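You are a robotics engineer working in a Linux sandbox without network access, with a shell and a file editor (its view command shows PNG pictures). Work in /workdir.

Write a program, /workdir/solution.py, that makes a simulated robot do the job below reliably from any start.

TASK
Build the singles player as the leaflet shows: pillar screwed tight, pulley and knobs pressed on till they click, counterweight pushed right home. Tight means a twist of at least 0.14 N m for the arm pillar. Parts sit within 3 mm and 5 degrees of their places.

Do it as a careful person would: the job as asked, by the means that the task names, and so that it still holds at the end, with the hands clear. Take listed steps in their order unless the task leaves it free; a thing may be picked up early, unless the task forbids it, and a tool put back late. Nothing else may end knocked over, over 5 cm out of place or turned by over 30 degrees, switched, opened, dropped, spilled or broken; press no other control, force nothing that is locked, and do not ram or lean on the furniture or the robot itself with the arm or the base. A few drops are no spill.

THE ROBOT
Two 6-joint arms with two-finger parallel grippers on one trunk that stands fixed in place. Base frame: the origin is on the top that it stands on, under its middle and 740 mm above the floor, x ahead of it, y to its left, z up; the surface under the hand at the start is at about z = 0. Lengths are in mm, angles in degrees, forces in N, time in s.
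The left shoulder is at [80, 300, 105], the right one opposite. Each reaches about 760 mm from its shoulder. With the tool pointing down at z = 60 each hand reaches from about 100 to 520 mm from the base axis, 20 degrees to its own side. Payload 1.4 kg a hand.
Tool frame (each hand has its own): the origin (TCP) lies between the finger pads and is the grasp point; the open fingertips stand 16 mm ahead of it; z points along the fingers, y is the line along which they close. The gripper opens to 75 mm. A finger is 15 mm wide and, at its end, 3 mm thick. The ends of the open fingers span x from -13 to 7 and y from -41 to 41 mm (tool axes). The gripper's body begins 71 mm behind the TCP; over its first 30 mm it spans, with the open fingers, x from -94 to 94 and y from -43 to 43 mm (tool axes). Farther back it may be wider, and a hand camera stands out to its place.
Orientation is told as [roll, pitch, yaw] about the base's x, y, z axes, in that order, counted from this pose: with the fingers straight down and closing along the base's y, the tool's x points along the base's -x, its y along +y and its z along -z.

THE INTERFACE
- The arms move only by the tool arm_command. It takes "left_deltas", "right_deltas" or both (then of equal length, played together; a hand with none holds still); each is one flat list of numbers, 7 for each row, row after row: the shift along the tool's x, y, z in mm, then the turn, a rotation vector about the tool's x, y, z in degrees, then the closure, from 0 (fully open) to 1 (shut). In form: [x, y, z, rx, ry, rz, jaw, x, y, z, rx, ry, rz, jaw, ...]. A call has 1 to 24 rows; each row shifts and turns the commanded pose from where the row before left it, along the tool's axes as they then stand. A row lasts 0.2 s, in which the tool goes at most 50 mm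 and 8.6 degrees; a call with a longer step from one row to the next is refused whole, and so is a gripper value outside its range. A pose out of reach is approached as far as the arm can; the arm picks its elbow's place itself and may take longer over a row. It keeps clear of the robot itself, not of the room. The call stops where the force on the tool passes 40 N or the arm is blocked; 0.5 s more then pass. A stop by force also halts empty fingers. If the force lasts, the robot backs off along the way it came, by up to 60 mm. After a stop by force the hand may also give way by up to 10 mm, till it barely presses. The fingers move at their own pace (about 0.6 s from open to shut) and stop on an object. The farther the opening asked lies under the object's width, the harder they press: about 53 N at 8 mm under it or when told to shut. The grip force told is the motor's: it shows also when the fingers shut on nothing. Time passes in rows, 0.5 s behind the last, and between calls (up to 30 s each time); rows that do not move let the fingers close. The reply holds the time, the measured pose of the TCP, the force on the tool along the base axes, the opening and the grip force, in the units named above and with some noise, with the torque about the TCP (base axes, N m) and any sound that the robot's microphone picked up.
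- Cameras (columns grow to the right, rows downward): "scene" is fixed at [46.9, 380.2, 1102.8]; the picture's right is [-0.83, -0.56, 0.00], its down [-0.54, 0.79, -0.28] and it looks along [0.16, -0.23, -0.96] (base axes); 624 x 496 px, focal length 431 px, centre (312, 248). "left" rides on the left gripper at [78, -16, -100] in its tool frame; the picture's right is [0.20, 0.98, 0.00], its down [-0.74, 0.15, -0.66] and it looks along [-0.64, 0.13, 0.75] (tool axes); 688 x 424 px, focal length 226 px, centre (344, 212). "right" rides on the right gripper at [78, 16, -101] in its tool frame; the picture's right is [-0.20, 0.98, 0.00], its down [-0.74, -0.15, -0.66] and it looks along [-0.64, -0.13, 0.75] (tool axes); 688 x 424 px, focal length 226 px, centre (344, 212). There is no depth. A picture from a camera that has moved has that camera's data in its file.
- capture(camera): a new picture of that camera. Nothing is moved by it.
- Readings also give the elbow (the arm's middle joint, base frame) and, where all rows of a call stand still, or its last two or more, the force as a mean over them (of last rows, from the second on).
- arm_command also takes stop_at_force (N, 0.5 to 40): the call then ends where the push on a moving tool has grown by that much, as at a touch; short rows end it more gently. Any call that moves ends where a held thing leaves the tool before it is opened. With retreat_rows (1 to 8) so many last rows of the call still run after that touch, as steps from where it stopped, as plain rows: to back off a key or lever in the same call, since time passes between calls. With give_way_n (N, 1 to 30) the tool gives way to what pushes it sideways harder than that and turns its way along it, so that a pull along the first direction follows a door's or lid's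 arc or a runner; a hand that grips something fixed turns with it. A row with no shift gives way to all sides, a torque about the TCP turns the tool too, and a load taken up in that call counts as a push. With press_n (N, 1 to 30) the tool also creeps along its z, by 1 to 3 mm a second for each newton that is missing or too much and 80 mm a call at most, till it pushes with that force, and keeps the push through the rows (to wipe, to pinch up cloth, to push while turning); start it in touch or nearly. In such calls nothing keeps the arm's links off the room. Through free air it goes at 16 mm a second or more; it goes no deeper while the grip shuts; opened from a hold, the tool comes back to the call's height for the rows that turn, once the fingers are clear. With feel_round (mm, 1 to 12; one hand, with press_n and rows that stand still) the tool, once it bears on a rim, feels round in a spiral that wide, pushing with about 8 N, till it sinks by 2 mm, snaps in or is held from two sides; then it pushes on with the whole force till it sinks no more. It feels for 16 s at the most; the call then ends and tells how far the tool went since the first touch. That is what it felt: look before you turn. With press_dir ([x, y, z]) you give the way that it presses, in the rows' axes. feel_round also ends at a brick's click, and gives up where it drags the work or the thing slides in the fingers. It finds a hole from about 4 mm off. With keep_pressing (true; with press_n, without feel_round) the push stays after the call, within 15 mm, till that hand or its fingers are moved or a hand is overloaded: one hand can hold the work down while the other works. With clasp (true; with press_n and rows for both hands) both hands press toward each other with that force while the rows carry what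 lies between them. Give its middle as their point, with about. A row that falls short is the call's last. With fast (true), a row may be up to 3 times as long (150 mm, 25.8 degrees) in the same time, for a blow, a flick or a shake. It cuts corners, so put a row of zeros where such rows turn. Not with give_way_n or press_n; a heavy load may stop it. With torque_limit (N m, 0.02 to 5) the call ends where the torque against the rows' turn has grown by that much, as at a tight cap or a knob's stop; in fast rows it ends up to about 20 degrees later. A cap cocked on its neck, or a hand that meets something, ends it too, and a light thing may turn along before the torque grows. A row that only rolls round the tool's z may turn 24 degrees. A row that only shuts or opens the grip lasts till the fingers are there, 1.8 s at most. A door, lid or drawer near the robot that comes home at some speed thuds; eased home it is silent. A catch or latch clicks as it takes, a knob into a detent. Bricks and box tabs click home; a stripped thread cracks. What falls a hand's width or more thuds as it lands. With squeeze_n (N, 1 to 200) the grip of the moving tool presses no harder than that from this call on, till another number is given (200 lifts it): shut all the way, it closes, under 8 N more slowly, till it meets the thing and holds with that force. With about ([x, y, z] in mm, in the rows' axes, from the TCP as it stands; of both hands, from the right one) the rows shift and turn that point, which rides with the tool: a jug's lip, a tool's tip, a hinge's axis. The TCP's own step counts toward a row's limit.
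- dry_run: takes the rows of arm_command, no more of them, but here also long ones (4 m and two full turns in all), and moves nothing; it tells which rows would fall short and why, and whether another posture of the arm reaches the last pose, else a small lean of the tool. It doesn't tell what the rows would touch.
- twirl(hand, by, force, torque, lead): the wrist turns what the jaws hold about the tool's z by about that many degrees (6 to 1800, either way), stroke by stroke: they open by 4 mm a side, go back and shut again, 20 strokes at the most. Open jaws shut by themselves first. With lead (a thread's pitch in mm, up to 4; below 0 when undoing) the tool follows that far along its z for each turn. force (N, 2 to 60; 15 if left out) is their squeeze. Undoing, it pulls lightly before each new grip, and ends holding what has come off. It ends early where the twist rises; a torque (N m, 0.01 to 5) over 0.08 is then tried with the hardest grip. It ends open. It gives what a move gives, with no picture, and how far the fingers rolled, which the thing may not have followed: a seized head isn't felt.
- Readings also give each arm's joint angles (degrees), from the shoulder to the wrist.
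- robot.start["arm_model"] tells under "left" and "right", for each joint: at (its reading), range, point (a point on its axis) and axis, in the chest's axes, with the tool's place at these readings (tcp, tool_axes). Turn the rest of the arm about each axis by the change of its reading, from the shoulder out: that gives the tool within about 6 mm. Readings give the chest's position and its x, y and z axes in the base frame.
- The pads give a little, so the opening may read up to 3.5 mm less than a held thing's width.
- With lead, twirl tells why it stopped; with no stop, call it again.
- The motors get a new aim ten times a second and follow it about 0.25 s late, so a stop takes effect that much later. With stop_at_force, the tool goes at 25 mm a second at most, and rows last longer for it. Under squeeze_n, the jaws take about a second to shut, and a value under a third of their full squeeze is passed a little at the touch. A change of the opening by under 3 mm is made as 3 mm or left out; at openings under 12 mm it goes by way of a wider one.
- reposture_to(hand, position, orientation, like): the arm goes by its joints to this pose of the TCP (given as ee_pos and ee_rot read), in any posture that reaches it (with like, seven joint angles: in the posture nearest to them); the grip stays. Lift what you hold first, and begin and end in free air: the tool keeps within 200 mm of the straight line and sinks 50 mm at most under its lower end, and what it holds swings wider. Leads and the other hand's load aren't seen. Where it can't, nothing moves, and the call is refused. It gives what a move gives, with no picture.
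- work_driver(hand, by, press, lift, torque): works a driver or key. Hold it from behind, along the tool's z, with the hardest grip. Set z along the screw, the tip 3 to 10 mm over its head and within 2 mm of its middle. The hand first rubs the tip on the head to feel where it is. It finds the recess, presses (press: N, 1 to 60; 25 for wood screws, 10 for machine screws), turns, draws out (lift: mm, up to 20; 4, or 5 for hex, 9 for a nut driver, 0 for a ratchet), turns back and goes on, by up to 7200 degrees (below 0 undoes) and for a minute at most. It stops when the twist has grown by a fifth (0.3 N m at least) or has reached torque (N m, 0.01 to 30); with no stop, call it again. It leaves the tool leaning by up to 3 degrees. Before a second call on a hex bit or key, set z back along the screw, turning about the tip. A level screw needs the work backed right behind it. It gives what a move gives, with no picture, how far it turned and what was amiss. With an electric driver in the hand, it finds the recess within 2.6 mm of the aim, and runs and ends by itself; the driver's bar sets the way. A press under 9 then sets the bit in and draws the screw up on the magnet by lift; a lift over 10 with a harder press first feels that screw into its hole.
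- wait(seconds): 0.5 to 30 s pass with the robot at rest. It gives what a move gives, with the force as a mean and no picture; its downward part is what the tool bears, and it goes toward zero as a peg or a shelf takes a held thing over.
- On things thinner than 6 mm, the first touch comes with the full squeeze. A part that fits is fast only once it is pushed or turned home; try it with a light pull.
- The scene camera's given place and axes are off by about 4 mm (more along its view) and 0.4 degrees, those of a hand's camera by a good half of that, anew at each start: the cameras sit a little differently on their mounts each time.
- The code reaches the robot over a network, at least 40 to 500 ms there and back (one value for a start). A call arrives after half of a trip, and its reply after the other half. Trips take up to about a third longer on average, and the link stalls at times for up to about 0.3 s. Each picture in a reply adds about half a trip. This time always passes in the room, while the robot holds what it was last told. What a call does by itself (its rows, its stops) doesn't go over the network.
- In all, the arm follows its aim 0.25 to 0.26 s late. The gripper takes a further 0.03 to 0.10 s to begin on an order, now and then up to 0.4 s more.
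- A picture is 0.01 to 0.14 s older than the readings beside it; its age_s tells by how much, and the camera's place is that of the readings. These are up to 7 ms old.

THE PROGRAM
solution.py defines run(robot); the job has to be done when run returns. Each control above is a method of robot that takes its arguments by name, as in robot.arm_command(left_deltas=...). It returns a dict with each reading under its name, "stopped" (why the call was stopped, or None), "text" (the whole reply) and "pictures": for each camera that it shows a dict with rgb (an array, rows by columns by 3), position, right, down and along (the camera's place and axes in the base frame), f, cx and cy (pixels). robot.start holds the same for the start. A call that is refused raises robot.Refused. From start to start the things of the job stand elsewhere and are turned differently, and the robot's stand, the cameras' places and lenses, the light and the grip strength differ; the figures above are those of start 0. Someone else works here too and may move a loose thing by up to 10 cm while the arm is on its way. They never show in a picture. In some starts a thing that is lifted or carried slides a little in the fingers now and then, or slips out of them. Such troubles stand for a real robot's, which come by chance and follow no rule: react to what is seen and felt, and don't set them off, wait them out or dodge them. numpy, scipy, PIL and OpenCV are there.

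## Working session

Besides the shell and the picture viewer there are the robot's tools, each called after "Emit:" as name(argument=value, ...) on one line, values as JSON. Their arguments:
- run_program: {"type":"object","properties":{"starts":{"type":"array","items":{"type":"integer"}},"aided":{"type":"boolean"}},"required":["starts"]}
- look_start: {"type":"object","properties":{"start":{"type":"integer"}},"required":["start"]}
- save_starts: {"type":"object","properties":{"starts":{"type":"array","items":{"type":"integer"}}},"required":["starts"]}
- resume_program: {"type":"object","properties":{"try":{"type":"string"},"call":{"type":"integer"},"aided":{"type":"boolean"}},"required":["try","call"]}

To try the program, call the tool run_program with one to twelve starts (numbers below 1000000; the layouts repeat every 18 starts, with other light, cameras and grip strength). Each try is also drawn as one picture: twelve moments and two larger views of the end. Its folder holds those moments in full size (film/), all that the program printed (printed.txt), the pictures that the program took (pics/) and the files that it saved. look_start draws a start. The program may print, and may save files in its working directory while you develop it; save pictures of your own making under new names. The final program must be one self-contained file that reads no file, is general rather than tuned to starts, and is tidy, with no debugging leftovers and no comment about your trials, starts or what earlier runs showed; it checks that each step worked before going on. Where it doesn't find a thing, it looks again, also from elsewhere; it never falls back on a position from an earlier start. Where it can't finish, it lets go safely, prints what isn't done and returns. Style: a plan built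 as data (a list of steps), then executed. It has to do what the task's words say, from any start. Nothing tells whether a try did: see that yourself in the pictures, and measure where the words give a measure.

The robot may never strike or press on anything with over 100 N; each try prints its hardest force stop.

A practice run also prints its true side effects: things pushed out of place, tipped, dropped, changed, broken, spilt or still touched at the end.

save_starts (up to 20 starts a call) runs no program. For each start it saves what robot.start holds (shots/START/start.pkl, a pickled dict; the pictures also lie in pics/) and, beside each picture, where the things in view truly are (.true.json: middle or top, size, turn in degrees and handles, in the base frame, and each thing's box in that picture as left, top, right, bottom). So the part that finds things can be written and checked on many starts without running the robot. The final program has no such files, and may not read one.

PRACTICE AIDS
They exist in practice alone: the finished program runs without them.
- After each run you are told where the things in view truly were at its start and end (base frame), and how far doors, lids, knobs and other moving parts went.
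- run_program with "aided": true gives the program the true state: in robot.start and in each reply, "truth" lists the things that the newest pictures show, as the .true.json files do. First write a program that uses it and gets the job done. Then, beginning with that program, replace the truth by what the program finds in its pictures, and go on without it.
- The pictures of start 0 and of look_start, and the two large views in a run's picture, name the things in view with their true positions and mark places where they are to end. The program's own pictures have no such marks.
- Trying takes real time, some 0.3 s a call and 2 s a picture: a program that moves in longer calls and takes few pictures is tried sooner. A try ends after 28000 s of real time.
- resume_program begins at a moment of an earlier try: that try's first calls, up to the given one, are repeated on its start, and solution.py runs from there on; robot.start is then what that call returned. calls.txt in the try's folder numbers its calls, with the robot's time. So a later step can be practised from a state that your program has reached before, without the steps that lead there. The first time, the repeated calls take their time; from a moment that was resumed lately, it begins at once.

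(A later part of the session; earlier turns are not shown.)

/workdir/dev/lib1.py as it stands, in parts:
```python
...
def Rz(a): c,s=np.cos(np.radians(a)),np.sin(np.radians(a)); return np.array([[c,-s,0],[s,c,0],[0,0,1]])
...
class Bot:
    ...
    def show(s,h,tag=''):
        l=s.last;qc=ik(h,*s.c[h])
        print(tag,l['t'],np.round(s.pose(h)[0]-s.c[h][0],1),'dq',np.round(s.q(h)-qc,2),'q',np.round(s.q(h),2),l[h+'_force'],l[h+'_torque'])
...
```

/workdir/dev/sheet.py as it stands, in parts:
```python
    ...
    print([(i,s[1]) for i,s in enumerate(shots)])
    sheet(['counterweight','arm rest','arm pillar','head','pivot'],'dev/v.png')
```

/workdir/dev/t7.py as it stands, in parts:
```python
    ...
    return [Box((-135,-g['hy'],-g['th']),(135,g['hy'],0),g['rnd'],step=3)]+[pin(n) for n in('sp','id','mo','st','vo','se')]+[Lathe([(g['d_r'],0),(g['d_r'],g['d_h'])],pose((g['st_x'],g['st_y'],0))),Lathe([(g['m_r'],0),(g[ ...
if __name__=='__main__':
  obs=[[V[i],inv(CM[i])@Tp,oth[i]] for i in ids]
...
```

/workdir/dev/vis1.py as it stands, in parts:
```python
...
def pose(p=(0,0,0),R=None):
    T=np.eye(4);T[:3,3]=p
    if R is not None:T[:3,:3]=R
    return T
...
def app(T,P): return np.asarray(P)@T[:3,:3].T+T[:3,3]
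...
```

View /workdir/dev/v.png

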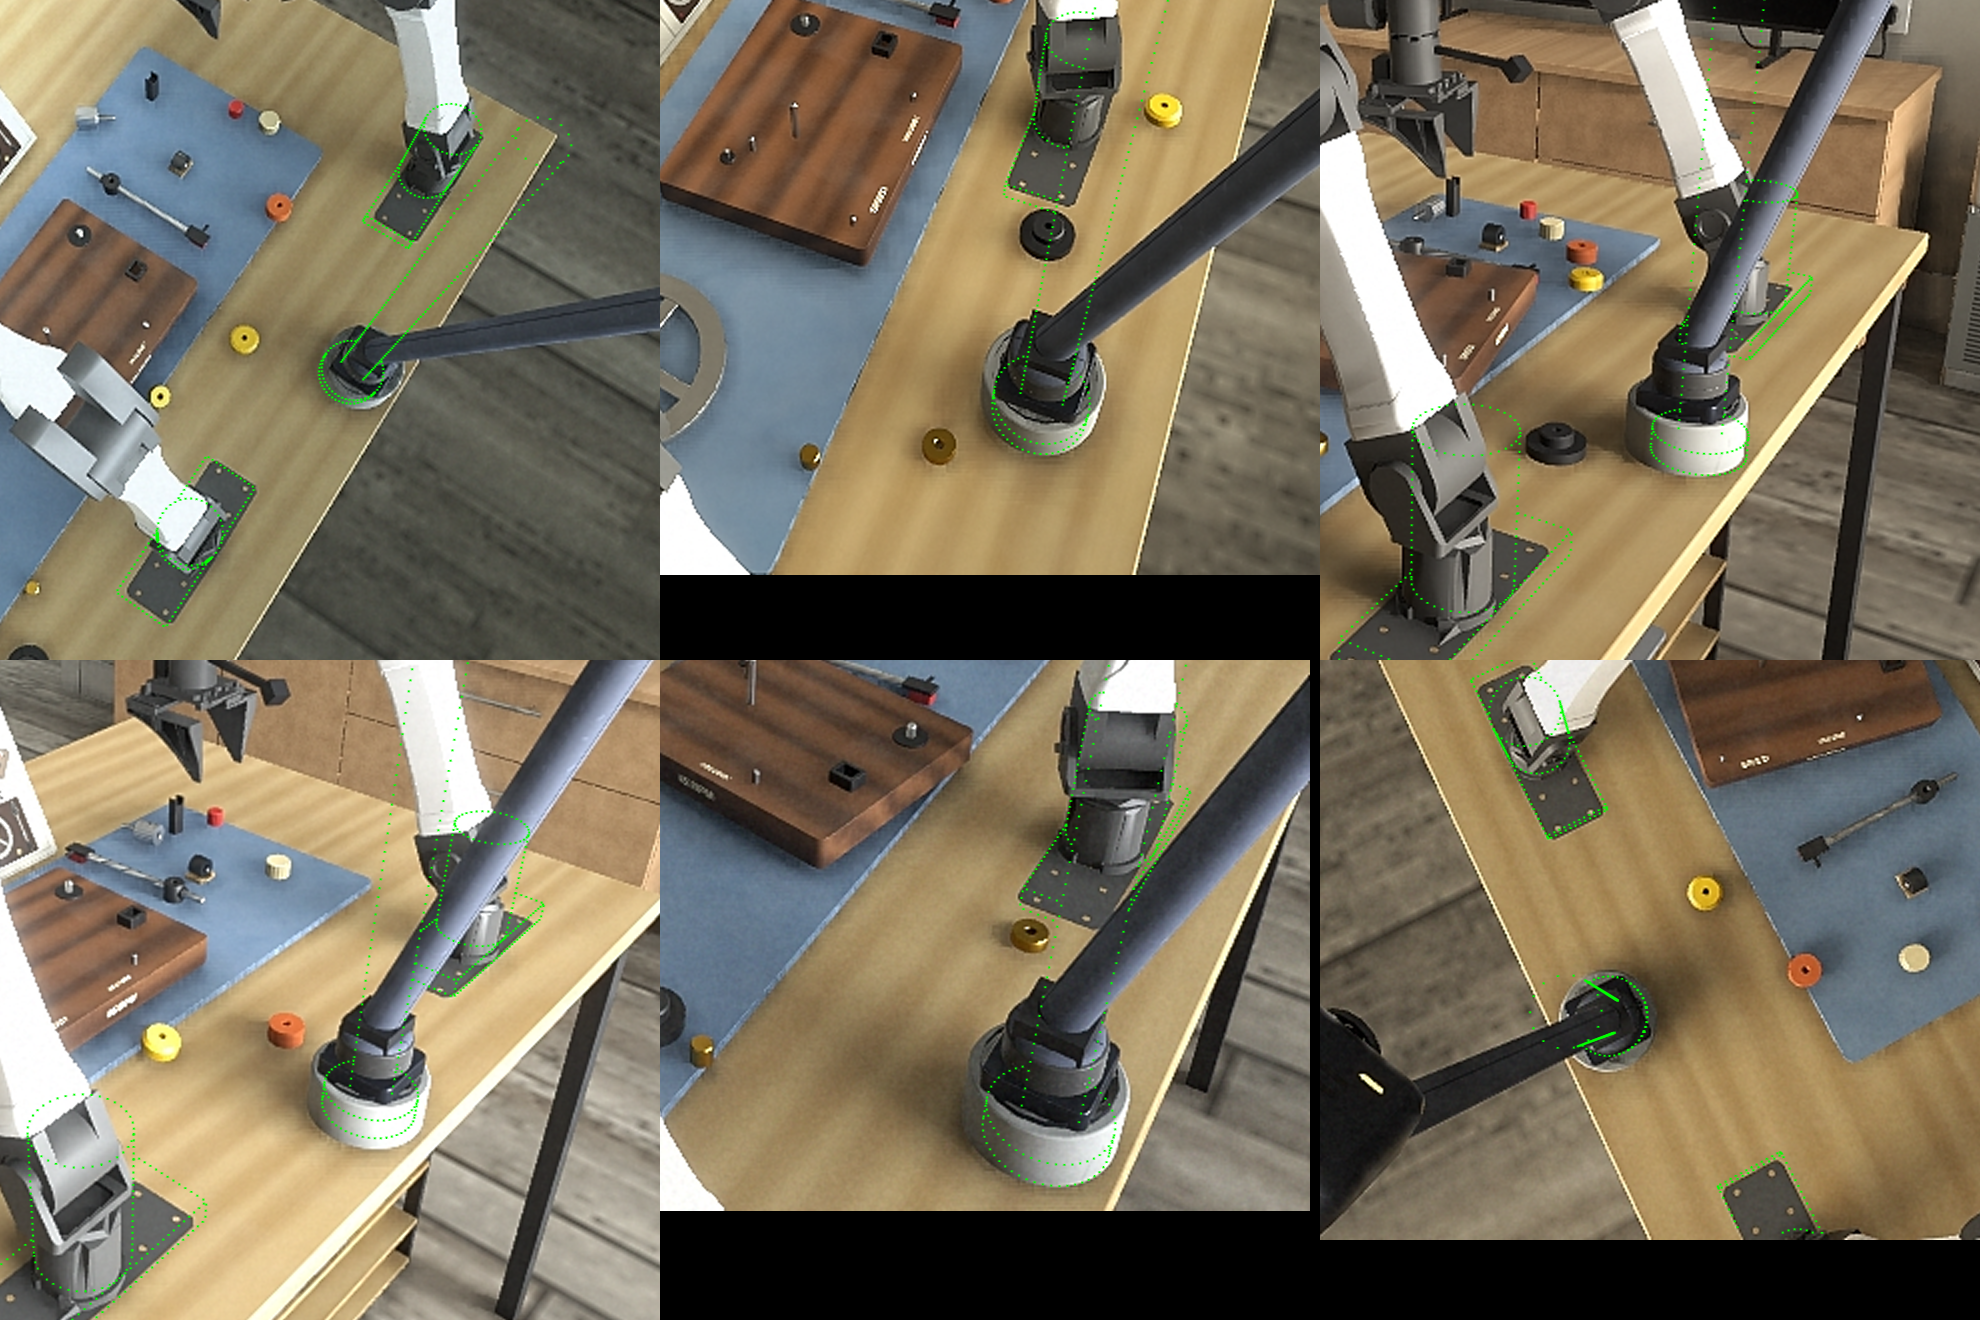

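```bash
cd /workdir; cat > dev/s4.py <<'E'
from ba import *
import glob
def truth(s):
    T={}
    for f in glob.glob(f'shots/{s}/pics/*.true.json'):
        for t in json.load(open(f))['things']:T[t['name']]=t
    return T
if __name__=='__main__':
  PIN=dict(sp=(-38,5),id=(-68.8,36),mo=(-87,54),st=(100,58),so=(100,-32),vo=(45,-84),se=(-112,-86),cw=(100,90))
  for s in range(18):
    T=truth(s);p=T['walnut plinth'];m=T['blue work mat'];l=T.get('singles player leaflet')
    X=pose(p['centre'],Rz(p['yaw']));d={k:int(min(np.hypot(*(app(X,[*v,0])[:2]-[60,y])) for y in(300,-300))) for k,v in PIN.items()}
    print(s,p['centre'][:2],p['yaw'],'mat',m['centre'][:2],m['yaw'],'leaf',np.subtract(l['centre'],m['centre'])[:2],l['yaw'],list(d.values()),'pil',T['arm pillar']['centre'][:2],T['arm pillar']['yaw'],'cw',np.subtract(T['counterweight']['centre'],m['centre'])[:2],T['counterweight']['yaw'])
E
python3 dev/s4.py
```

```text
0 [340.0, 160.0] -90.0 mat [355.0, 160.0] -90.0 leaf [289.  10.] -90.0 [302, 323, 338, 414, 345, 269, 196, 441] pil [492.0, -108.0] 32.0 cw [   0. -275.] -90.0
1 [360.0, 252.0] 10.0 mat [355.0, 260.0] -90.0 leaf [284.  17.] -90.0 [266, 227, 205, 389, 408, 379, 254, 387] pil [491.0, 22.0] 170.0 cw [   0. -275.] -90.0Traceback (most recent call last):
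  File "/workdir/dev/s4.py", line 11, in <module>
    T=truth(s);p=T['walnut plinth'];m=T['blue work mat'];l=T.get('singles player leaflet')
                                      ~^^^^^^^^^^^^^^^^^
KeyError: 'blue work mat'
```

```bash
cd /workdir; cat > dev/s4.py <<'E'
from ba import *
import glob
def truth(s):
    T={}
    for f in glob.glob(f'shots/{s}/pics/*.true.json'):
        for t in json.load(open(f))['things']:T[t['name']]=t
    return T
if __name__=='__main__':
  PIN=dict(sp=(-38,5),id=(-68.8,36),mo=(-87,54),st=(100,58),so=(100,-32),vo=(45,-84),se=(-112,-86),cw=(100,90))
  for s in range(18):
    T=truth(s);p=T['walnut plinth'];N=dict(centre=[np.nan]*3,yaw=0);m=T.get('blue work mat',N);l=T.get('singles player leaflet',N);pi=T.get('arm pillar',N);cw=T.get('counterweight',N)
    X=pose(p['centre'],Rz(p['yaw']));d={k:int(min(np.hypot(*(app(X,[*v,0])[:2]-[60,y])) for y in(300,-300))) for k,v in PIN.items()}
    print(s,p['centre'][:2],p['yaw'],'mat',m['centre'][:2],m['yaw'],'leaf',l['centre'][:2],l['yaw'],list(d.values()),'pil',pi['centre'][:2],pi['yaw'],'cw',cw['centre'][:2],cw['yaw'],15-len(T))
E
python3 dev/s4.py
```

```text
0 [340.0, 160.0] -90.0 mat [355.0, 160.0] -90.0 leaf [644.0, 170.0] -90.0 [302, 323, 338, 414, 345, 269, 196, 441] pil [492.0, -108.0] 32.0 cw [355.0, -115.0] -90.0 0
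1 [360.0, 252.0] 10.0 mat [355.0, 260.0] -90.0 leaf [639.0, 277.0] -90.0 [266, 227, 205, 389, 408, 379, 254, 387] pil [491.0, 22.0] 170.0 cw [355.0, -15.0] -90.0 0
2 [290.0, -190.0] -90.0 mat [nan, nan] 0 leaf [nan, nan] 0 [277, 320, 345, 288, 198, 159, 264, 320] pil [451.0, -459.0] -139.0 cw [305.0, -465.0] -90.0 2
3 [277.0, 135.0] 167.0 mat [305.0, 110.0] -90.0 leaf [582.0, 97.0] -89.0 [309, 350, 374, 225, 168, 205, 361, 250] pil [447.0, -153.0] 72.0 cw [305.0, -165.0] -90.0 0
4 [369.0, 141.0] -84.0 mat [355.0, 160.0] -90.0 leaf [637.0, 169.0] -91.0 [332, 348, 359, 453, 388, 313, 219, 478] pil [489.0, -135.0] 57.0 cw [355.0, -115.0] -90.0 0
5 [314.0, -37.0] -78.0 mat [355.0, -40.0] -90.0 leaf [637.0, 0.0] -89.0 [390, 379, 375, 375, 290, 270, 285, 406] pil [466.0, -346.0] 165.0 cw [355.0, -315.0] -90.0 0
6 [358.0, 32.0] 2.0 mat [355.0, 10.0] -90.0 leaf [629.0, -11.0] -91.0 [370, 327, 301, 446, 497, 426, 307, 431] pil [443.0, -240.0] 109.0 cw [355.0, -265.0] -90.0 0
7 [340.0, -40.0] -90.0 mat [355.0, -40.0] -90.0 leaf [626.0, -91.0] -90.0 [412, 416, 419, 373, 295, 290, 299, 403] pil [496.0, -266.0] -162.0 cw [355.0, -315.0] -90.0 0
8 [308.0, -224.0] 84.0 mat [355.0, -240.0] -90.0 leaf [nan, nan] 0 [242, 205, 185, 270, 337, 354, 324, 250] pil [483.0, -540.0] 70.0 cw [355.0, -515.0] -90.0 1
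9 [340.0, 60.0] -90.0 mat [355.0, 60.0] -90.0 leaf [626.0, 56.0] -90.0 [349, 359, 367, 426, 359, 345, 232, 452] pil [470.0, -240.0] 102.0 cw [355.0, -215.0] -90.0 0
10 [306.0, 195.0] -164.0 mat [355.0, 160.0] -90.0 leaf [644.0, 153.0] -90.0 [300, 343, 369, 250, 173, 183, 330, 280] pil [426.0, -127.0] 60.0 cw [355.0, -115.0] -90.0 1
11 [344.0, -262.0] 169.0 mat [360.0, -224.0] -90.0 leaf [nan, nan] 0 [321, 344, 360, 174, 211, 286, 422, 171] pil [420.0, -485.0] -73.0 cw [358.0, -499.0] -90.0 1
12 [340.0, 160.0] -90.0 mat [355.0, 160.0] -90.0 leaf [636.0, 189.0] -92.0 [302, 323, 338, 414, 345, 269, 196, 441] pil [429.0, -66.0] -131.0 cw [355.0, -115.0] -90.0 0
13 [357.0, 252.0] -11.0 mat [355.0, 256.0] -90.0 leaf [636.0, 270.0] -88.0 [263, 236, 222, 406, 401, 353, 203, 412] pil [479.0, -46.0] 91.0 cw [356.0, -19.0] -90.0 0
14 [372.0, 258.0] -169.0 mat [355.0, 260.0] -90.0 leaf [635.0, 260.0] -90.0 [352, 391, 415, 253, 209, 253, 410, 275] pil [419.0, 3.0] -43.0 cw [355.0, -15.0] -90.0 1
15 [370.0, 135.0] 0.0 mat [361.0, 182.0] -90.0 leaf [643.0, 50.0] -91.0 [315, 273, 249, 423, 454, 433, 319, 416] pil [469.0, -120.0] 120.0 cw [360.0, -93.0] -90.0 0
16 [340.0, 260.0] -90.0 mat [355.0, 260.0] -90.0 leaf [632.0, 252.0] -92.0 [285, 317, 337, 365, 284, 213, 206, 395] pil [482.0, -6.0] -19.0 cw [355.0, -15.0] -90.0 0
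17 [290.0, 110.0] -90.0 mat [305.0, 110.0] -90.0 leaf [583.0, 135.0] -92.0 [279, 292, 302, 408, 351, 276, 163, 431] pil [407.0, -144.0] 63.0 cw [305.0, -165.0] -90.0 0
```

```bash
mkdir -p /workdir/src; cd /workdir/src; cat > a_geom.py <<'E'
"""Builds the singles player from its kit, with two soft arms that work by sight and feel.

The arms first calibrate themselves on the plinth and the mat and find the parts by fitting
models to their pictures. Then they work through PLAN, one part after the other.
Lengths are in mm and angles in degrees; a pose is a 4 x 4 matrix.
"""
import copy
import itertools
import re
from dataclasses import dataclass

import cv2
import numpy as np
from scipy.optimize import least_squares
from scipy.spatial import ConvexHull
from scipy.spatial.transform import Rotation


class Trouble(Exception):
    """A move did not work out as it was meant to."""


# ---------------------------------------------------------------- poses and solids

EYE = np.eye(4)
UP = np.array([0., 0., 1.])


def shift(x=0., y=0., z=0.):
    T = EYE.copy()
    T[:3, 3] = x, y, z
    return T


def turn(i, j, angle):
    T = EYE.copy()
    T[i, i] = T[j, j] = np.cos(np.radians(angle))
    T[j, i] = np.sin(np.radians(angle))
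    T[i, j] = -T[j, i]
    return T


def rx(angle):
    return turn(1, 2, angle)


def ry(angle):
    return turn(2, 0, angle)


def rz(angle):
    return turn(0, 1, angle)


def twist(v):
    """The pose that a shift and a rotation vector make."""
    T = shift(*v[:3])
    T[:3, :3] = cv2.Rodrigues(np.radians(np.asarray(v[3:], float)))[0]
    return T


def untwist(T):
    w = np.array([T[2, 1] - T[1, 2], T[0, 2] - T[2, 0], T[1, 0] - T[0, 1]]) / 2
    sine = norm(w)
    angle = np.degrees(np.arctan2(sine, (np.trace(T) - 2) / 2))
    return np.r_[T[:3, 3], w * angle / max(sine, 1e-12)]


def inv(T):
    out = EYE.copy()
    out[:3, :3] = T[:3, :3].T
    out[:3, 3] = -T[:3, 3] @ T[:3, :3]
    return out


def move(T, points):
    return np.asarray(points) @ T[:3, :3].T + T[:3, 3]


def unmove(T, points):
    return (points - T[:3, 3]) @ T[:3, :3]


def norm(v):
    return np.sqrt(np.sum(np.square(v), axis=-1))


def unit(v):
    return v / np.maximum(norm(v), 1e-12)[..., None]


def angle_between(a, b):
    return np.degrees(np.arccos(np.clip(unit(a) @ unit(b), -1, 1)))


def heading(v):
    return np.degrees(np.arctan2(v[1], v[0]))


def levelled(X, z):
    """The pose X set upright at height z."""
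    return shift(X[0, 3], X[1, 3], z) @ rz(heading(X[:, 0]))


def dotted(lines, step):
    """Points along straight lines, and the lines' direction at each."""
    points, ways = [np.zeros((0, 3))], [np.zeros((0, 3))]
    for a, b in lines:
        a, b = np.asarray(a, float), np.asarray(b, float)
        n = max(1, int(norm(b - a) / step))
        points.append(a + (np.arange(n)[:, None] + .5) / n * (b - a))
        ways.append(np.tile(unit(b - a), (n, 1)))
    return np.vstack(points), np.vstack(ways)


def circle(radius, z, n):
    a = np.arange(n) * 2 * np.pi / n
    return np.c_[radius * np.cos(a), radius * np.sin(a), z + 0 * a]


class Solid:
    """A convex body, or a ring if it has a bore along its own z; `at` places it."""

    def __init__(self, corners, at=EYE, bore=0., colour=None):
        corners = np.asarray(corners, float)
        hull = ConvexHull(corners)
        self.at, self.bore, self.colour = at, bore, colour
        self.corners = corners[hull.vertices]
        self.planes = hull.equations[np.unique(hull.equations.round(3), axis=0, return_index=True)[1]]
        self.middle = (corners.min(0) + corners.max(0)) / 2
        self.radius = norm(corners - self.middle).max()
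        creases = [corners[np.delete(face, k)] for i, face in enumerate(hull.simplices)
                   for k, j in enumerate(hull.neighbors[i])
                   if i < j and hull.equations[i, :3] @ hull.equations[j, :3] < .999]
        self.dots = np.vstack([self.corners, dotted(creases, max(3.5, self.radius / 12))[0]])
        self.rims = dotted([], 1)

    def moved(self, T):
        other = copy.copy(self)
        other.at = T @ self.at
        return other

    def gap(self, points):
        """How far each point lies outside, at least."""
        p = unmove(self.at, points)
        gaps = (p @ self.planes[:, :3].T + self.planes[:, 3]).max(-1)
        return np.maximum(gaps, self.bore - norm(p[..., :2])) if self.bore else gaps

    def hides(self, eye, points, grow=0.):
        """Which points this body screens from the eye."""
        eye = unmove(self.at, eye)
        rays = unmove(self.at, points) - eye
        far = norm(rays)
        rays /= far[:, None]
        to = self.middle - eye
        near = np.flatnonzero(to @ to - (rays @ to) ** 2 < (self.radius + grow) ** 2)
        hidden = np.zeros(len(points), bool)
        if len(near):
            rays = rays[near]
            slope = rays @ self.planes[:, :3].T
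            meet = (grow - .05 - self.planes[:, :3] @ eye - self.planes[:, 3]) / (slope + 1e-12)
            enter = np.where(slope < 0, meet, 0).max(1)
            leave = np.minimum(np.where(slope >= 0, meet, 1e9).min(1), far[near] - .3)
            widest = np.maximum(*(norm((eye + rays * t[:, None])[:, :2]) for t in (enter, leave)))
            hidden[near] = (enter < leave) & (widest >= self.bore - grow)
        return hidden

    def limbs(self, eye):
        """The lines of the outline that depend on where it is seen from."""
        return []

    def edges(self, eye):
        points, ways = dotted(self.limbs(unmove(self.at, eye)), 1.2)
        return (move(self.at, np.vstack([self.rims[0], points])),
                np.vstack([self.rims[1], ways]) @ self.at[:3, :3].T)


class Lathe(Solid):
    """A turned body, given by (radius, z) pairs; marks are further circles that show."""

    def __init__(self, profile, marks=(), **more):
        widest = max(r for r, _ in profile)
        sides = 12 if widest < 5 else 24 if widest < 50 else 48
        super().__init__(np.vstack([circle(r, z, sides) for r, z in profile]), **more)
        self.profile = profile
        rims = np.vstack([circle(r, z, int(14 + 24 * np.sqrt(max(r - 2, 0)))) for r, z in [*profile, *marks]])
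        self.rims = rims, unit(np.cross(UP, rims))
        if self.bore:
            self.dots = np.vstack([self.dots, *(circle(self.bore, z, 48) for _, z in profile)])

    def limbs(self, eye):
        lines = []
        for (r0, z0), (r1, z1) in zip(self.profile, self.profile[1:]):
            cosine = (r0 + (r1 - r0) * (eye[2] - z0) / (z1 - z0)) / max(norm(eye[:2]), 1e-6)
            if abs(cosine) < 1 and z1 - z0 > 2.5:
                for side in (1, -1):
                    T = rz(heading(eye) + side * np.degrees(np.arccos(cosine)))
                    lines.append(move(T, [(r0, 0, z0), (r1, 0, z1)]))
        return lines


class Box(Solid):
    """A box whose upright edges may be rounded; marks are further lines that show."""

    def __init__(self, low, high, rounded=0., marks=(), step=1.2, **more):
        (x0, y0, z0), (x1, y1, z1) = low, high
        self.rounded, self.span = rounded, (z0, z1)
        self.posts = np.array([(x1, y1), (x0, y1), (x0, y0), (x1, y0)]) - rounded * np.array(
            [(1, 1), (-1, 1), (-1, -1), (1, -1)])
        ring = [post + rounded * np.array([np.cos(a), np.sin(a)]) for i, post in enumerate(self.posts)
                for a in (i + np.linspace(0, 1, 4 if rounded else 1)) * np.pi / 2]
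        super().__init__([(*p, z) for p in ring for z in self.span], **more)
        lines = [((*a, z), (*b, z)) for a, b in zip(ring, ring[1:] + ring[:1]) for z in self.span]
        uprights = [] if rounded else [((*p, z0), (*p, z1)) for p in ring]
        self.rims = dotted([*lines, *uprights, *marks], step)

    def limbs(self, eye):
        lines = []
        for (i, post), side in itertools.product(enumerate(self.posts if self.rounded else []), (1, -1)):
            away = eye[:2] - post
            a = np.radians(heading(away)) + side * np.arccos(min(1, self.rounded / norm(away)))
            if (a - i * np.pi / 2) % (2 * np.pi) < np.pi / 2:
                lines.append([(*(post + self.rounded * np.array([np.cos(a), np.sin(a)])), z) for z in self.span])
        return lines


def placed(solids, T):
    return [solid.moved(T) for solid in solids]


def dots_of(solids):
    return np.vstack([move(solid.at, solid.dots) for solid in solids])


class Obstacles:
    """Solids that stand on the table, gathered for quick questions about the room between them."""

    def __init__(self, solids):
        self.solids = solids
        self.middles = np.array([move(s.at, s.middle) for s in solids])
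        self.radii = np.array([s.radius for s in solids])
        self.dots = [move(s.at, s.dots) for s in solids]

    def room(self, movers, enough, hopeless=0.):
        """The least gap to the moving solids; it counts no further than `enough`."""
        least = enough
        for mover in movers:
            dots, middle = move(mover.at, mover.dots), move(mover.at, mover.middle)
            for i in np.flatnonzero(mover.gap(self.middles) - self.radii < least):
                if self.solids[i].gap(middle) - mover.radius < least:
                    least = min(least, self.solids[i].gap(dots).min(), mover.gap(self.dots[i]).min())
                    if least < hopeless:
                        return least
        return least
E
cat > b_kit.py <<'E'


# ---------------------------------------------------------------- the kit and the leaflet's steps

MAT_TOP, PLINTH_TOP = 8., 46.
SPINDLE, IDLER_POST, MOTOR = shift(-38.1, 5.1), shift(-68.8, 36), shift(-87.2, 54.4)
STUD, SOCKET = shift(100.3, 58.3), shift(100.4, -32)
VOLUME_SHAFT, SPEED_SHAFT = shift(45, -84.1), shift(-112.2, -86.3)


def rod(radius, z0, z1, **more):
    return Lathe([(radius, z0), (radius, z1)], **more)


def ring(radius, bore, height, **more):
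    return rod(radius, 0, height, bore=bore, marks=[(bore, 0), (bore, height)], **more)


def frame(x, y, z):
    corners = [(x, y, z), (-x, y, z), (-x, -y, z), (x, -y, z)]
    return list(zip(corners, corners[1:] + corners[:1]))


PLINTH = [Box((-135, -107.9, -30.4), (135, 107.9, 0), 7.5, step=3, colour='brown'),
          rod(3.5, 0, 46.5, at=SPINDLE), rod(3, 0, 18.3, at=IDLER_POST),
          rod(2.5, 0, 12.5, at=MOTOR), rod(7.6, 0, 1, at=MOTOR),
          rod(4.1, 0, 12.8, at=STUD), rod(16, 0, 1.1, at=STUD),
          rod(3, 0, 9.9, at=VOLUME_SHAFT), rod(3, 0, 10, at=SPEED_SHAFT),
          Box((-12.2, -10.25, 0), (12.2, 10.25, 11.7), 2, frame(8.4, 6.3, 11.7), at=SOCKET)]
MAT = [Box((-155, -410, -8), (155, 410, 0), 20, step=6, colour='blue')]
LEAFLET = [Solid([(x, y, z) for x, z in ((0, 0), (135, 265), (193, 0)) for y in (-210, 210)], colour='white')]
TABLE = Box((-70, -900, -40), (900, 900, 0), step=100)
STAND = [rod(49, 0, 45), rod(38, 45, 115), Solid(np.vstack([circle(24, 100, 8), circle(30, 650, 8) - (190, 0, 0)])),
         *(Box((23, y - 101, 0), (97, y + 101, 12), step=100) for y in (300, -300))]


@dataclass(eq=False)
class Part:
    """A loose part. Its own frame has z along its bore or post, and its foot at z = 0."""
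    name: str
    solids: list
    width: float            # between the fingers
    band: tuple             # the stretch of z where the fingers may take it
    folds: int = 0          # how many ways round it fits; 0 for any
    sides: tuple = (0,)     # if it is not round: the turns about z from which it can be taken
    two_faced: bool = False  # the same either way up


ALONG_TUBE = shift(0, 0, 12) @ rx(-90)
BEARING = Part('brass bearing', [rod(13.8, 0, 10, marks=[(3.7, 0), (3.7, 10)], colour='yellow')],
               27, (0, 10), two_faced=True)
HUB = Part('platter hub', [rod(26, 0, 10, marks=[(4, 0)], colour='black'),
                           Lathe([(15.1, 10), (15.1, 18.5), (13.6, 20)], [(3.7, 20)], colour='black')], 52, (0, 10))
PULLEY = Part('motor pulley', [rod(8, 0, 16, marks=[(3.3, 0)], colour='yellow')], 16, (0, 16))
IDLER = Part('idler wheel', [rod(16.8, 0, 17, marks=[(3.1, 0), (3.1, 17)], colour='orange')],
             33, (0, 17), two_faced=True)
PLATTER = Part('spoked platter', [ring(86, 64.6, 10, colour='grey'), ring(24.9, 15.7, 10, colour='grey'),
                                  *(Box((24, -7.5, 1), (64.6, 7.5, 9), step=2.5, at=rz(a), colour='grey')
                                    for a in (45, 135, 225, 315))],
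               49, (0, 10), folds=4, sides=(0, 90, 180, 270), two_faced=True)
ADAPTER = Part('singles adapter', [Lathe([(18.3, 0), (18.3, 9.7), (14.8, 14)], [(3.5, 14), (3.7, 0)],
                                         colour='yellow')], 36, (0, 9.7))
PILLAR = Part('arm pillar', [rod(13, 0, 30, marks=[(4.5, 0)], colour='grey'), rod(2.9, 30, 53.5, colour='grey')],
              26, (0, 30))
REST = Part('arm rest', [Box((-8, -5.9, 0), (8, 5.9, 39.4), colour='black'),
                         *(Box((x, -5.9, 39.4), (x + 2.4, 5.9, 48.5), colour='black') for x in (-8, 5.6))],
            12, (22, 39), folds=2, sides=(0, 180))
TONE_ARM = Part('tone arm', [rod(11.4, 0, 22, marks=[(3.4, 22)], colour='black'),
                             rod(4.25, -124.8, -11, at=ALONG_TUBE, colour='grey'),
                             rod(6.5, 10, 15.6, at=ALONG_TUBE, colour='black'),
                             rod(3.7, 15.6, 41.3, at=ALONG_TUBE, colour='grey'),
                             Box((-8.9, -156.3, 13), (8.9, -124.8, 16.6), colour='black'),
                             Box((-6.4, -154.2, 0), (6.4, -133.5, 13), colour='red'),
                             Box((8.9, -146.4, 14.6), (21.1, -141.7, 15.8), colour='black')],
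                23, (0, 22), folds=1, sides=(90, 270))
WEIGHT = Part('counterweight', [rod(12, 0, 18.3, marks=[(5.6, 0), (5.6, 18.3)], colour='black')],
              24, (0, 18), two_faced=True)
VOLUME_KNOB = Part('volume knob', [rod(14.1, 0, 18, marks=[(4, 0)], colour='cream')], 28, (0, 18))
SPEED_KNOB = Part('speed knob', [rod(10.2, 0, 18, marks=[(4, 0)], colour='red')], 20, (0, 18))


@dataclass(eq=False)
class Step:
    part: Part
    how: str            # 'slip' on, 'click' on, 'screw' on, or 'push' on from behind
    seat: np.ndarray    # where it ends, in the plinth's frame
    travel: float       # how far it slides along its own z from the first touch to its seat


PLAN = [
    Step(BEARING, 'slip', SPINDLE, 48),
    Step(HUB, 'slip', SPINDLE @ shift(z=10), 38),
    Step(PULLEY, 'click', MOTOR @ shift(z=1), 13),
    Step(IDLER, 'slip', IDLER_POST, 20),
    Step(PLATTER, 'slip', SPINDLE @ shift(z=20), 10),
    Step(ADAPTER, 'slip', SPINDLE @ shift(z=30), 18),
    Step(PILLAR, 'screw', STUD @ shift(z=1), 13),
    Step(REST, 'slip', SOCKET, 12),
    Step(TONE_ARM, 'slip', STUD @ shift(z=31), 24),
    Step(WEIGHT, 'push', STUD @ shift(z=31) @ ALONG_TUBE @ shift(z=15.6), 26),
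    Step(VOLUME_KNOB, 'click', VOLUME_SHAFT, 11.5),
    Step(SPEED_KNOB, 'click', SPEED_SHAFT, 11.5),
]
PARTS = [step.part for step in PLAN]
E
cd ..; python3 - <<'E'
import pickle
d=pickle.load(open('shots/2/start.pkl','rb'))
print({k:v for k,v in d.items() if k not in('pictures','arm_model','text')})
print({k:v for k,v in d['pictures']['right'].items() if k!='rgb'})
print(d['text'][:1500])
log,shots=pickle.load(open('runs/006_start0/data.pkl','rb'))
print(log[5][4])
E
```

```text
{'stopped': None, 't': 0.0, 'left_ee_pos': [396.5, 295.7, 112.5], 'left_ee_rot': [-0.3, 1.1, 0.1], 'left_force': [0.1, -0.5, 0.0], 'left_torque': [-0.01, -0.03, 0.0], 'left_width': 75.1, 'left_grasp_force': 0.1, 'left_joint angles': [0.5, 25.3, 0.0, 76.6, 79.2, 89.7, 0.6], 'left_elbow': [193.0, 299.0, 344.2], 'right_ee_pos': [188.9, -629.8, 116.2], 'right_ee_rot': [-0.8, 0.1, -0.3], 'right_force': [0.5, 0.0, 0.6], 'right_torque': [-0.04, -0.01, -0.03], 'right_width': 75.1, 'right_grasp_force': 0.0, 'right_joint angles': [-62.1, 21.7, 0.0, 80.6, 77.0, 90.5, -61.8], 'right_elbow': [115.0, -403.9, 349.9], 'chest position': [-0.1, 0.1, 105.0], 'chest axes': [[1.0, 0.0, 0.0], [0.0, 1.0, 0.0], [0.0, 0.0, 1.0]]}
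{'position': array([ 112. , -612.1,  216.3]), 'right': array([ 0.2076,  0.9781, -0.0119]), 'down': array([ 0.7386, -0.1487,  0.6574]), 'along': array([ 0.6413, -0.1454, -0.7534]), 'f': 225.6, 'cx': 344.0, 'cy': 212.0, 'age_s': 0.036}
t: 0.0
left_ee_pos: [396.5, 295.7, 112.5]
left_ee_rot: [-0.3, 1.1, 0.1]
left_force: [0.1, -0.5, 0.0]
left_torque: [-0.01, -0.03, 0.0]
left_width: 75.1
left_grasp_force: 0.1
left_joint angles: [0.5, 25.3, 0.0, 76.6, 79.2, 89.7, 0.6]
left_elbow: [193.0, 299.0, 344.2]
right_ee_pos: [188.9, -629.8, 116.2]
right_ee_rot: [-0.8, 0.1, -0.3]
right_force: [0.5, 0.0, 0.6]
right_torque: [-0.04, -0.01, -0.03]
right_width: 75.1
right_grasp_force: 0.0
right_joint angles: [-62.1, 21.7, 0.0, 80.6, 77.0, 90.5, -61.8]
right_elbow: [115.0, -403.9, 349.9]
chest position: [-0.1, 0.1, 105.0]
chest axes: [[1.0, 0.0, 0.0], [0.0, 1.0, 0.0], [0.0, 0.0, 1.0]]
{'stopped': None, 'text': "t: 8.6\nleft_ee_pos: [398.1, 295.3, 118.5]\nleft_ee_rot: [-0.4, 0.6, 0.2]\nleft_force: [0.1, 0.1, -0.6]\nleft_torque: [0.03, 0.02, 0.03]\nleft_width: 74.9\nleft_grasp_force: 0.2\nleft_joint angles: [0.5, 25.3, 0.0, 75.2, 80.1, 89.6, 0.8]\nleft_elbow: [193.0, 298.9, 343.9]\nright_ee_pos: [337.7, -216.4, 78.7]\nright_ee_rot: [1.0, 0.4, 84.0]\nright_force: [-0.1, -0.1, -2.7]\nright_torque: [0.05, -0.02, -0.07]\nright_width: 74.9\nright_grasp_force: 0.1\nright_joint angles: [24.2, 10.1, 0.0, 104.3, 66.7, 89.8, -59.8]\nright_elbow: [119.9, -273.1, 364.9]\nright joints allow a turn about the tool's z of: [190.0, -50.0]\nchest position: [0.1, -0.0, 105.2]\nchest axes: [[1.0, 0.0, 0.0], [0.0, 1.0, 0.0], [0.0, 0.0, 1.0]]", 't': 8.6, 'left_ee_pos': [398.1, 295.3, 118.5], 'left_ee_rot': [-0.4, 0.6, 0.2], 'left_force': [0.1, 0.1, -0.6], 'left_torque': [0.03, 0.02, 0.03], 'left_width': 74.9, 'left_grasp_force':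 0.2, 'left_joint angles': [0.5, 25.3, 0.0, 75.2, 80.1, 89.6, 0.8], 'left_elbow': [193.0, 298.9, 343.9], 'right_ee_pos': [337.7, -216.4, 78.7], 'right_ee_rot': [1.0, 0.4, 84.0], 'right_force': [-0.1, -0.1, -2.7], 'right_torque': [0.05, -0.02, -0.07], 'right_width': 74.9, 'right_grasp_force': 0.1, 'right_joint angles': [24.2, 10.1, 0.0, 104.3, 66.7, 89.8, -59.8], 'right_elbow': [119.9, -273.1, 364.9], "right joints allow a turn about the tool's z of": [190.0, -50.0], 'chest position': [0.1, -0.0, 105.2], 'chest axes': [[1.0, 0.0, 0.0], [0.0, 1.0, 0.0], [0.0, 0.0, 1.0]], 'truth': [{'name': 'walnut plinth', 'centre': [340.0, 160.0, 51.0], 'size': [270.0, 216.0, 86.0], 'yaw': -90.0, 'tilt': 0, 'foot_top_z': [8.0, 94.0]}, {'name': 'brass bearing', 'centre': [196.0, 175.0, 11.0], 'size': [28.0, 27.0, 10.0], 'yaw': 63.0, 'tilt': 30, 'foot_top_z': [-2.0, 25.0]}, {'name': 'platter hub', 'centre': [140.0, 534.0, 10.0], 'size': [52.0, 52.0, 20.0], 'yaw': -26.0, 'tilt': 0, 'foot_top_z': [0.0, 20.0]}, {'name': 'idler wheel', 'centre': [207.0, -134.0, 17.0], 'size': [34.0, 32.0, 17.0], 'yaw': 159.0, 'tilt': 0, 'foot_top_z': [8.0, 25.0]}, {'name': 'spoked platter', 'centre': [418.0, 526.0, 13.0], 'size': [172.0, 172.0, 10.0], 'yaw': 24.0, 'tilt': 0, 'foot_top_z': [8.0, 18.0]}, {'name': 'singles adapter', 'centre': [146.0, 47.0, 7.0], 'size': [37.0, 35.0, 14.0], 'yaw': -59.0, 'tilt': 0, 'foot_top_z': [0.0, 14.0]}, {'name': 'arm rest', 'centre': [450.0, -185.0, 32.0], 'size': [16.0, 12.0, 48.0], 'yaw': -90.0, 'tilt': 0, 'foot_top_z': [8.0, 57.0]}, {'name': 'tone arm', 'centre': [358.0, -39.0, 19.0], 'size': [33.0, 198.0, 22.0], 'yaw': -90.0, 'tilt': 0, 'foot_top_z': [8.0, 30.0]}, {'name': 'counterweight', 'centre': [355.0, -115.0, 23.0], 'size': [24.0, 24.0, 18.0], 'yaw': -90.0, 'tilt':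 90, 'foot_top_z': [11.0, 35.0]}, {'name': 'motor pulley', 'centre': [190.0, 457.0, 8.0], 'size': [16.0, 16.0, 16.0], 'yaw': -87.0, 'tilt': 0, 'foot_top_z': [0.0, 16.0]}, {'name': 'arm pillar', 'centre': [492.0, -108.0, 21.0], 'size': [26.0, 26.0, 54.0], 'yaw': 32.0, 'tilt': 90, 'foot_top_z': [8.0, 34.0]}, {'name': 'speed knob', 'centre': [337.0, -229.0, 17.0], 'size': [20.0, 20.0, 18.0], 'yaw': -25.0, 'tilt': 0, 'foot_top_z': [8.0, 26.0]}, {'name': 'volume knob', 'centre': [287.0, -237.0, 17.0], 'size': [28.0, 28.0, 18.0], 'yaw': 62.0, 'tilt': 0, 'foot_top_z': [8.0, 26.0]}, {'name': 'blue work mat', 'centre': [355.0, 160.0, 7.0], 'size': [820.0, 310.0, 14.0], 'yaw': -90.0, 'tilt': 0, 'foot_top_z': [0.0, 14.0]}, {'name': 'singles player leaflet', 'centre': [644.0, 170.0, 133.0], 'size': [420.0, 193.0, 265.0], 'yaw': -90.0, 'tilt': 0, 'foot_top_z': [0.0, 265.0]}]}
```

```bash
cd /workdir/src; cat > c_sight.py <<'E'


# ---------------------------------------------------------------- pictures and model fitting

COARSE = (7, 5, 3.5, 2.3, 1.5, 1, .7, .6)       # how far off, in pixels, an edge is looked for, round by round
FINE = COARSE[2:]


class View:
    """A picture with its camera's pose and the parts of the robot that screen it."""

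    def __init__(self, picture):
        self.rgb = picture['rgb']
        self.lab = cv2.cvtColor(self.rgb.astype(np.float32) / 255, cv2.COLOR_RGB2Lab)
        self.focal, self.centre = picture['f'], np.array([picture['cx'], picture['cy']]) - .5
        self.size = np.array(self.rgb.shape[1::-1])
        self.T = shift(*picture['position'])
        self.T[:3, :3] = Rotation.from_matrix(np.c_[picture['right'], picture['down'], picture['along']]).as_matrix()
        self.screens = []

    @property
    def eye(self):
        return self.T[:3, 3]

    def pixels(self, points):
        p = unmove(self.T, points)
        return self.centre + self.focal * p[..., :2] / np.maximum(p[..., 2:], 1e-3)

    def rays(self, pixels):
        flat = (pixels - self.centre) / self.focal
        return np.concatenate([flat, np.ones_like(flat[..., :1])], -1) @ self.T[:3, :3].T

    def sees(self, points, screens=(), own=()):
        pixels = self.pixels(points)
        seen = np.flatnonzero(((pixels > 3) & (pixels < self.size - 4)).all(1))
        for solids, grow in ((own, 0), (self.screens, 1.5), (screens, 1.)):
            for solid in solids:
                seen = seen[~solid.hides(self.eye, points[seen], grow)]
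        return np.isin(np.arange(len(points)), seen)

    def steps(self, pixels, along, across, reach):
        """Where the colour steps, looking across an edge from each pixel, and how much each step counts."""
        offsets = np.arange(-reach - 1, reach + 1.01, .5)
        grid = (pixels[:, None, None] + offsets[:, None, None] * across[:, None, None]
                + np.array([-1, 0, 1])[:, None] * along[:, None, None]).astype(np.float32).reshape(len(pixels), -1, 2)
        colours = cv2.remap(self.lab, grid[..., 0], grid[..., 1], cv2.INTER_CUBIC, borderMode=cv2.BORDER_REPLICATE)
        colours = colours.reshape(len(pixels), -1, 3, 3).mean(2)
        slope = norm((colours[:, 2:] - colours[:, :-2]) * (1, 1.5, 1.5))
        before, here, after = slope[:, :-2], slope[:, 1:-1], slope[:, 2:]
        peak = (here >= before) & (here > after) & (here > 1.5)
        where = offsets[2:-2] + peak * .25 * (before - after) / np.minimum(before - 2 * here + after, -1e-6)
        return where, peak * here ** 2.5 / (here ** 2 + 36)


@dataclass
class Fit:
    pose: np.ndarray
    support: float      # the share of the model's visible edges that the pictures show
    count: int          # how many points of its edges were in view
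    info: np.ndarray    # how firmly the pictures fix the pose


def fit(views, solids, X, spread, about=None, rounds=COARSE, screens=()):
    """Moves a model from the pose X till its edges lie on those in the pictures.

    `spread` tells how far it may shift and turn along the axes of the frame `about`.
    """
    about = shift(*move(X, solids[0].middle)) if about is None else about
    prior, total = np.diag(1 / np.square(np.array(spread, float))), np.zeros(6)
    for blur in rounds:
        found, model = [], placed(solids, X)
        for view in views:
            points, ways = (np.vstack(a) for a in zip(*(solid.edges(view.eye) for solid in model)))
            seen = view.sees(points, screens, model)
            if seen.sum() < 5:
                continue
            points, pixels = points[seen], view.pixels(points[seen])
            along = unit(view.pixels(points + .1 * ways[seen]) - pixels)
            across = np.c_[-along[:, 1], along[:, 0]]
            p = unmove(view.T, points)
            pull = np.c_[across, -(across * p[:, :2]).sum(1) / p[:, 2]] * view.focal / p[:, 2:]
            pull = pull @ view.T[:3, :3].T @ about[:3, :3]
            found.append((np.c_[pull, np.radians(np.cross(unmove(about, points), pull))],
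                          *view.steps(pixels, along, across, np.ceil(2.5 * blur))))
        if not found:
            return Fit(X, 0., 0, np.zeros((6, 6)))
        J, where, worth = (np.vstack(a) for a in zip(*found))
        change = np.zeros(6)
        for _ in range(4):
            weights = worth * np.exp(-.5 * np.square((where - (J @ change)[:, None]) / blur))
            mass = weights.sum(1)
            sure = mass / (mass + .5)
            weighted = J.T * sure / (4 * blur ** 2)
            misses = (weights * where).sum(1) / (mass + 1e-9)
            change = np.linalg.solve(weighted @ J + prior, weighted @ misses - prior @ total)
        total += change
        X = about @ twist(change) @ inv(about) @ X
    return Fit(X, sure.mean(), len(sure), weighted @ J)
E
cat > d_arm.py <<'E'


# ---------------------------------------------------------------- the arms

LOW = np.array([-148., -88, 2, -88, 2, -118])
HIGH = np.array([173., 118, 175, 88, 178, 118])
PLAY = np.array([.3, .7, .47, .34, .35, .4])       # how far friction lets each joint trail its command
PARKED = np.array([-50., -25, 120, 70, 90, 0])
OPEN = 75.
GRIPPER = shift(-44, 0, -166.3) @ ry(180)

FINGER = np.array([(7.5, 0, 15.5), (-4, 0, 15.5), (-18, 0, 0), (-45, 0, -36), (-60, 0, -65), (8, 0, -65),
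                   (7.5, 3, 15.5), (-4, 3, 15.5), (7.5, 7.6, -10), (8, 25, -55), (8, 25, -70), (-60, 25, -65)])
FINGERS = [Solid(FINGER * (1, side, 1)) for side in (1, -1)]
HAND = [Box((-94, -50, -105), (10, 50, -68), step=50), Box((-82, -38, -205), (-6, 38, -105), step=50)]
CAMERA_BODY = np.array([(x, y, z) for x in (62, 94) for y in (-33, 1) for z in (-84, -120)]
                       + [(0, y, z) for y in (-10, 10) for z in (-118, -145)])
LINKS = [rod(50, -105, 45), Box((-36, -40, 30), (36, 40, 300), step=50),
         Solid([(x, y, z) for y in (-42, 42) for x, z in ((-38, -36), (-38, 96), (40, -36), (280, 25), (280, 96))]),
         Box((-40, -45, -105), (40, 45, 30), step=50)]

# Edges of the left gripper's two fingers that its camera sees, as from the finger's inner face.
FINGER_EDGES = {-1: [((6.8, -2.1, 14.7), (6, -7.1, -11.2)), ((6, -7.1, -11.2), (7.2, -24.5, -55.5)),
                     ((7.8, -24.7, -62.3), (8, -4.8, -62.3)), ((-3.1, .9, 13.6), (-21.1, .7, -10.3)),
                     ((-21.1, .7, -10.3), (-40.3, .7, -52.6))],
                1: [((6.7, 2.5, 14.7), (5.9, 7.7, -10)), ((5.9, 7.7, -10), (7.3, 23.4, -53.3)),
                    ((6.6, -.7, 14.1), (7.4, 2.6, -54.2)), ((-18.7, .5, .6), (-43.1, .5, -33.8)),
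                    ((7.8, -29.9, -64.2), (7.8, 22.1, -64.1))]}


class Wires(Solid):
    """Lines that show in a picture but screen nothing."""

    def __init__(self, lines):
        self.at, self.rims = EYE, dotted(lines, 2.5)

    def hides(self, eye, points, grow=0.):
        return np.zeros(len(points), bool)


def fingers(width):
    return [finger.moved(shift(y=side * width / 2)) for finger, side in zip(FINGERS, (1, -1))]


def read_pose(position, orientation):
    return shift(*position) @ rz(orientation[2]) @ ry(orientation[1]) @ rx(orientation[0]) @ ry(180)


class Arm:
    """One arm: its kinematics as read and as calibrated, and moves that allow for its soft joints."""

    def __init__(self, robot, name):
        self.robot, self.name, self.side = robot, name, 1 if name == 'left' else -1
        self.camera_body = Solid(CAMERA_BODY * (1, self.side, 1))
        self.errors = np.zeros(12)      # joint offsets, shift of the foot, sag of three joints
        self.droop = np.zeros(6)        # the middle of each joint's play
        self.jaw, self.heard = OPEN, ''
        self.take(robot.start)
        self.aim, self.home = self.frames(self.q)[-1], self.q
        self.rated_mount = self.mount = inv(self.aim) @ View(robot.start['pictures'][name]).T

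    # Kinematics

    def frames(self, q):
        """The links' poses and the tool's, going by the readings alone."""
        foot = shift(60, 300 * self.side, 105) @ rz(-self.side * q[0])
        upper = foot @ shift(20) @ ry(q[1])
        fore = upper @ shift(z=264) @ ry(q[2] - 90)
        wrist = fore @ shift(245, 0, 60) @ ry(q[3] - 90)
        tool = wrist @ shift(z=-74) @ rx(self.side * (q[4] - 90)) @ rz(self.side * q[5]) @ GRIPPER
        return foot, upper, fore, wrist, tool

    def joints(self, T):
        """The inverse of frames, or None beyond the arm's length."""
        T = T @ inv(GRIPPER)
        wrist = T[:3, 3] - (60, 300 * self.side, 105)
        azimuth = heading(wrist)
        M = rz(-azimuth) @ T
        pitch = np.arctan2(M[0, 2], M[2, 2])
        angles = self.elbow(norm(wrist[:2]) - 20 + 74 * np.sin(pitch), wrist[2] + 74 * np.cos(pitch))
        if angles is None:
            return None
        return np.array([-self.side * azimuth, *angles, np.degrees(pitch) - sum(angles) + 180,
                         90 - self.side * np.degrees(np.arcsin(M[1, 2])), self.side * heading(M[1, 1::-1])])

    @staticmethod
    def elbow(out, up):
        """The shoulder's and the elbow's angle that put the forearm's end there."""
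        fore = np.hypot(245, 60)
        cosine = (out ** 2 + up ** 2 - 264 ** 2 - fore ** 2) / (2 * 264 * fore)
        if abs(cosine) > .99:
            return None
        bend = np.arccos(cosine)
        return np.degrees([np.arctan2(out, up) - np.arctan2(fore * np.sin(bend), 264 + fore * cosine),
                           bend + np.arctan2(60, 245)])

    def offsets(self, q, errors):
        """How far the joints truly stand from their readings."""
        upper, fore, hand = np.radians(np.cumsum(q[1:4]) - (0, 90, 180))
        wrist = -1.04 * np.sin(hand)
        elbow = .1 * wrist + .44 * np.cos(fore) + .11 * np.sin(fore)
        return errors[:6] + np.r_[0, errors[9:] * (elbow + .8 * np.sin(upper), elbow, wrist), 0, 0]

    def tool(self, q=None, errors=None):
        """Where the tool truly is."""
        q, errors = self.q if q is None else q, self.errors if errors is None else errors
        return shift(*errors[6:9]) @ self.frames(q + self.offsets(q, errors))[-1]

    def solve(self, T, spare=1.5):
        """The readings at which the tool truly is at T, or None if that is too near a joint's limit."""
        true = self.joints(shift(*-self.errors[6:9]) @ T)
        if true is None:
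            return None
        q = true - self.offsets(true - self.errors[:6], self.errors)
        return q if (q > LOW + spare).all() and (q < HIGH - spare).all() else None

    def body(self, q=None, width=None):
        """The solids of the hand, and those of the links."""
        q = self.q if q is None else q
        *links, tool = (shift(*self.errors[6:9]) @ T for T in self.frames(q + self.offsets(q, self.errors)))
        hand = placed([*fingers(self.width if width is None else width), *HAND, self.camera_body], tool)
        return hand, [link.moved(T) for link, T in zip(LINKS, links)]

    # Commands

    def take(self, reply):
        self.q = self.joints(read_pose(reply[self.name + '_ee_pos'], reply[self.name + '_ee_rot']))
        self.width, self.force = reply[self.name + '_width'], np.array(reply[self.name + '_force'])
        self.stopped, self.text = reply['stopped'], reply['text']
        self.heard += self.text

    def resign(self):
        """Gives up the commanded pose for the one that was reached, as the robot does after a stop."""
        self.aim = self.frames(self.q)[-1]

    def send(self, aims, **options):
        """Commands these poses of the tool, in the readings' terms, one a row."""
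        rows = []
        for aim in aims:
            step = untwist(inv(self.aim) @ aim)
            for left in range(int(max(norm(step[:3]) / 49, norm(step[3:]) / 8.4)) + 1, 0, -1):
                step = untwist(inv(self.aim) @ aim) / left
                rows.append([*step, 1 - self.jaw / OPEN])
                self.aim = self.aim @ twist(step)
        for i in range(0, len(rows), 24):
            self.take(self.robot.arm_command(**{self.name + '_deltas': np.ravel(rows[i:i + 24]).tolist()}, **options))
            if self.stopped or 'out of reach' in self.text:
                self.resign()
                return False
        return True

    def drive(self, path, reversal=1., free=True, **options):
        """Takes the joints along a path, leading each by its play. Tells whether nothing stopped it."""
        lead, at = self.joints(self.aim) - self.q, self.q
        way, run, aims = np.zeros(6), np.zeros(6), []
        for q in path:
            moving = abs(q - at) > .03
            now = np.where(moving, np.sign(q - at), way)
            run = np.where(now == way, run, 0) + moving * abs(q - at)
            lead = lead + moving * reversal * (now * PLAY - self.droop - lead)
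            way, at = now, np.where(moving, q, at)
            aims.append(self.frames(np.clip(at + lead, LOW + .2, HIGH - .2))[-1])
        done = self.send(aims, **options)
        if done and free:
            self.droop = np.where(run > .25, self.q - self.joints(self.aim) + way * PLAY, self.droop)
        return done

    def straight(self, goal, start=None, step=20.):
        """The joints' path for a straight move, or None if it leaves the arm's reach."""
        start = self.tool() if start is None else start
        v = untwist(inv(start) @ goal)
        n = int(max(norm(v[:3]) / step, norm(v[3:]) / 5)) + 1
        path = [self.solve(start @ twist(v * t), .3) for t in np.r_[np.arange(1, n) / n, 1 - .2 / n, 1]]
        return None if any(q is None for q in path) else path

    def glide(self, goal, within=None, step=20.):
        """Moves the tool straight to the goal through free air, and corrects till it is `within` so many mm."""
        for attempt in range(6):
            path = self.straight(goal, step=step)
            if path is None:
                raise Trouble(f'the {self.name} arm cannot reach there')
            if not self.drive(path, reversal=.55 if attempt else 1.):
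                raise Trouble(f'the {self.name} arm was stopped')
            miss = untwist(inv(goal) @ self.tool())
            if within is None or norm(miss[:3]) + .5 * norm(miss[3:]) < within:
                break

    def grip(self, width, **options):
        self.jaw = float(np.clip(width, 0, OPEN))
        self.send([self.aim], **options)

    # The hand's camera

    def look(self):
        view = View(self.robot.capture(camera=self.name)['pictures'][self.name])
        self.q = self.joints(view.T @ inv(self.rated_mount))
        view.arm, view.q, view.width = self, self.q, self.width
        self.aim_view(view)
        return view

    def aim_view(self, view):
        hand, links = self.body(view.q, view.width)
        view.T, view.screens = self.tool(view.q) @ self.mount, hand[:-1] + links[:2]

    def find_mount(self, views):
        """Measures how the camera sits on the hand, from the open fingers in its pictures."""
        lines = [(np.array(line) + (0, side * OPEN / 2, 0)) * (1, self.side, 1)
                 for side, edges in FINGER_EDGES.items() for line in edges]
        views = [copy.copy(view) for view in views]
        for view in views:
            view.T, view.screens = self.rated_mount, []
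        fits = [fit(views, [Wires(lines)], shift(x, y), (2.5, 2.5, 2.5, .2, .2, .2), self.rated_mount, FINE)
                for x in (-2.5, 2.5) for y in (-2, 2)]
        self.mount = inv(max(fits, key=lambda f: f.support).pose) @ self.rated_mount
E
df -h /workdir | tail -1; du -sh /workdir/runs
```

```text
/dev/vda        252G  1.6G   80G   2% /
156M	/workdir/runs
```

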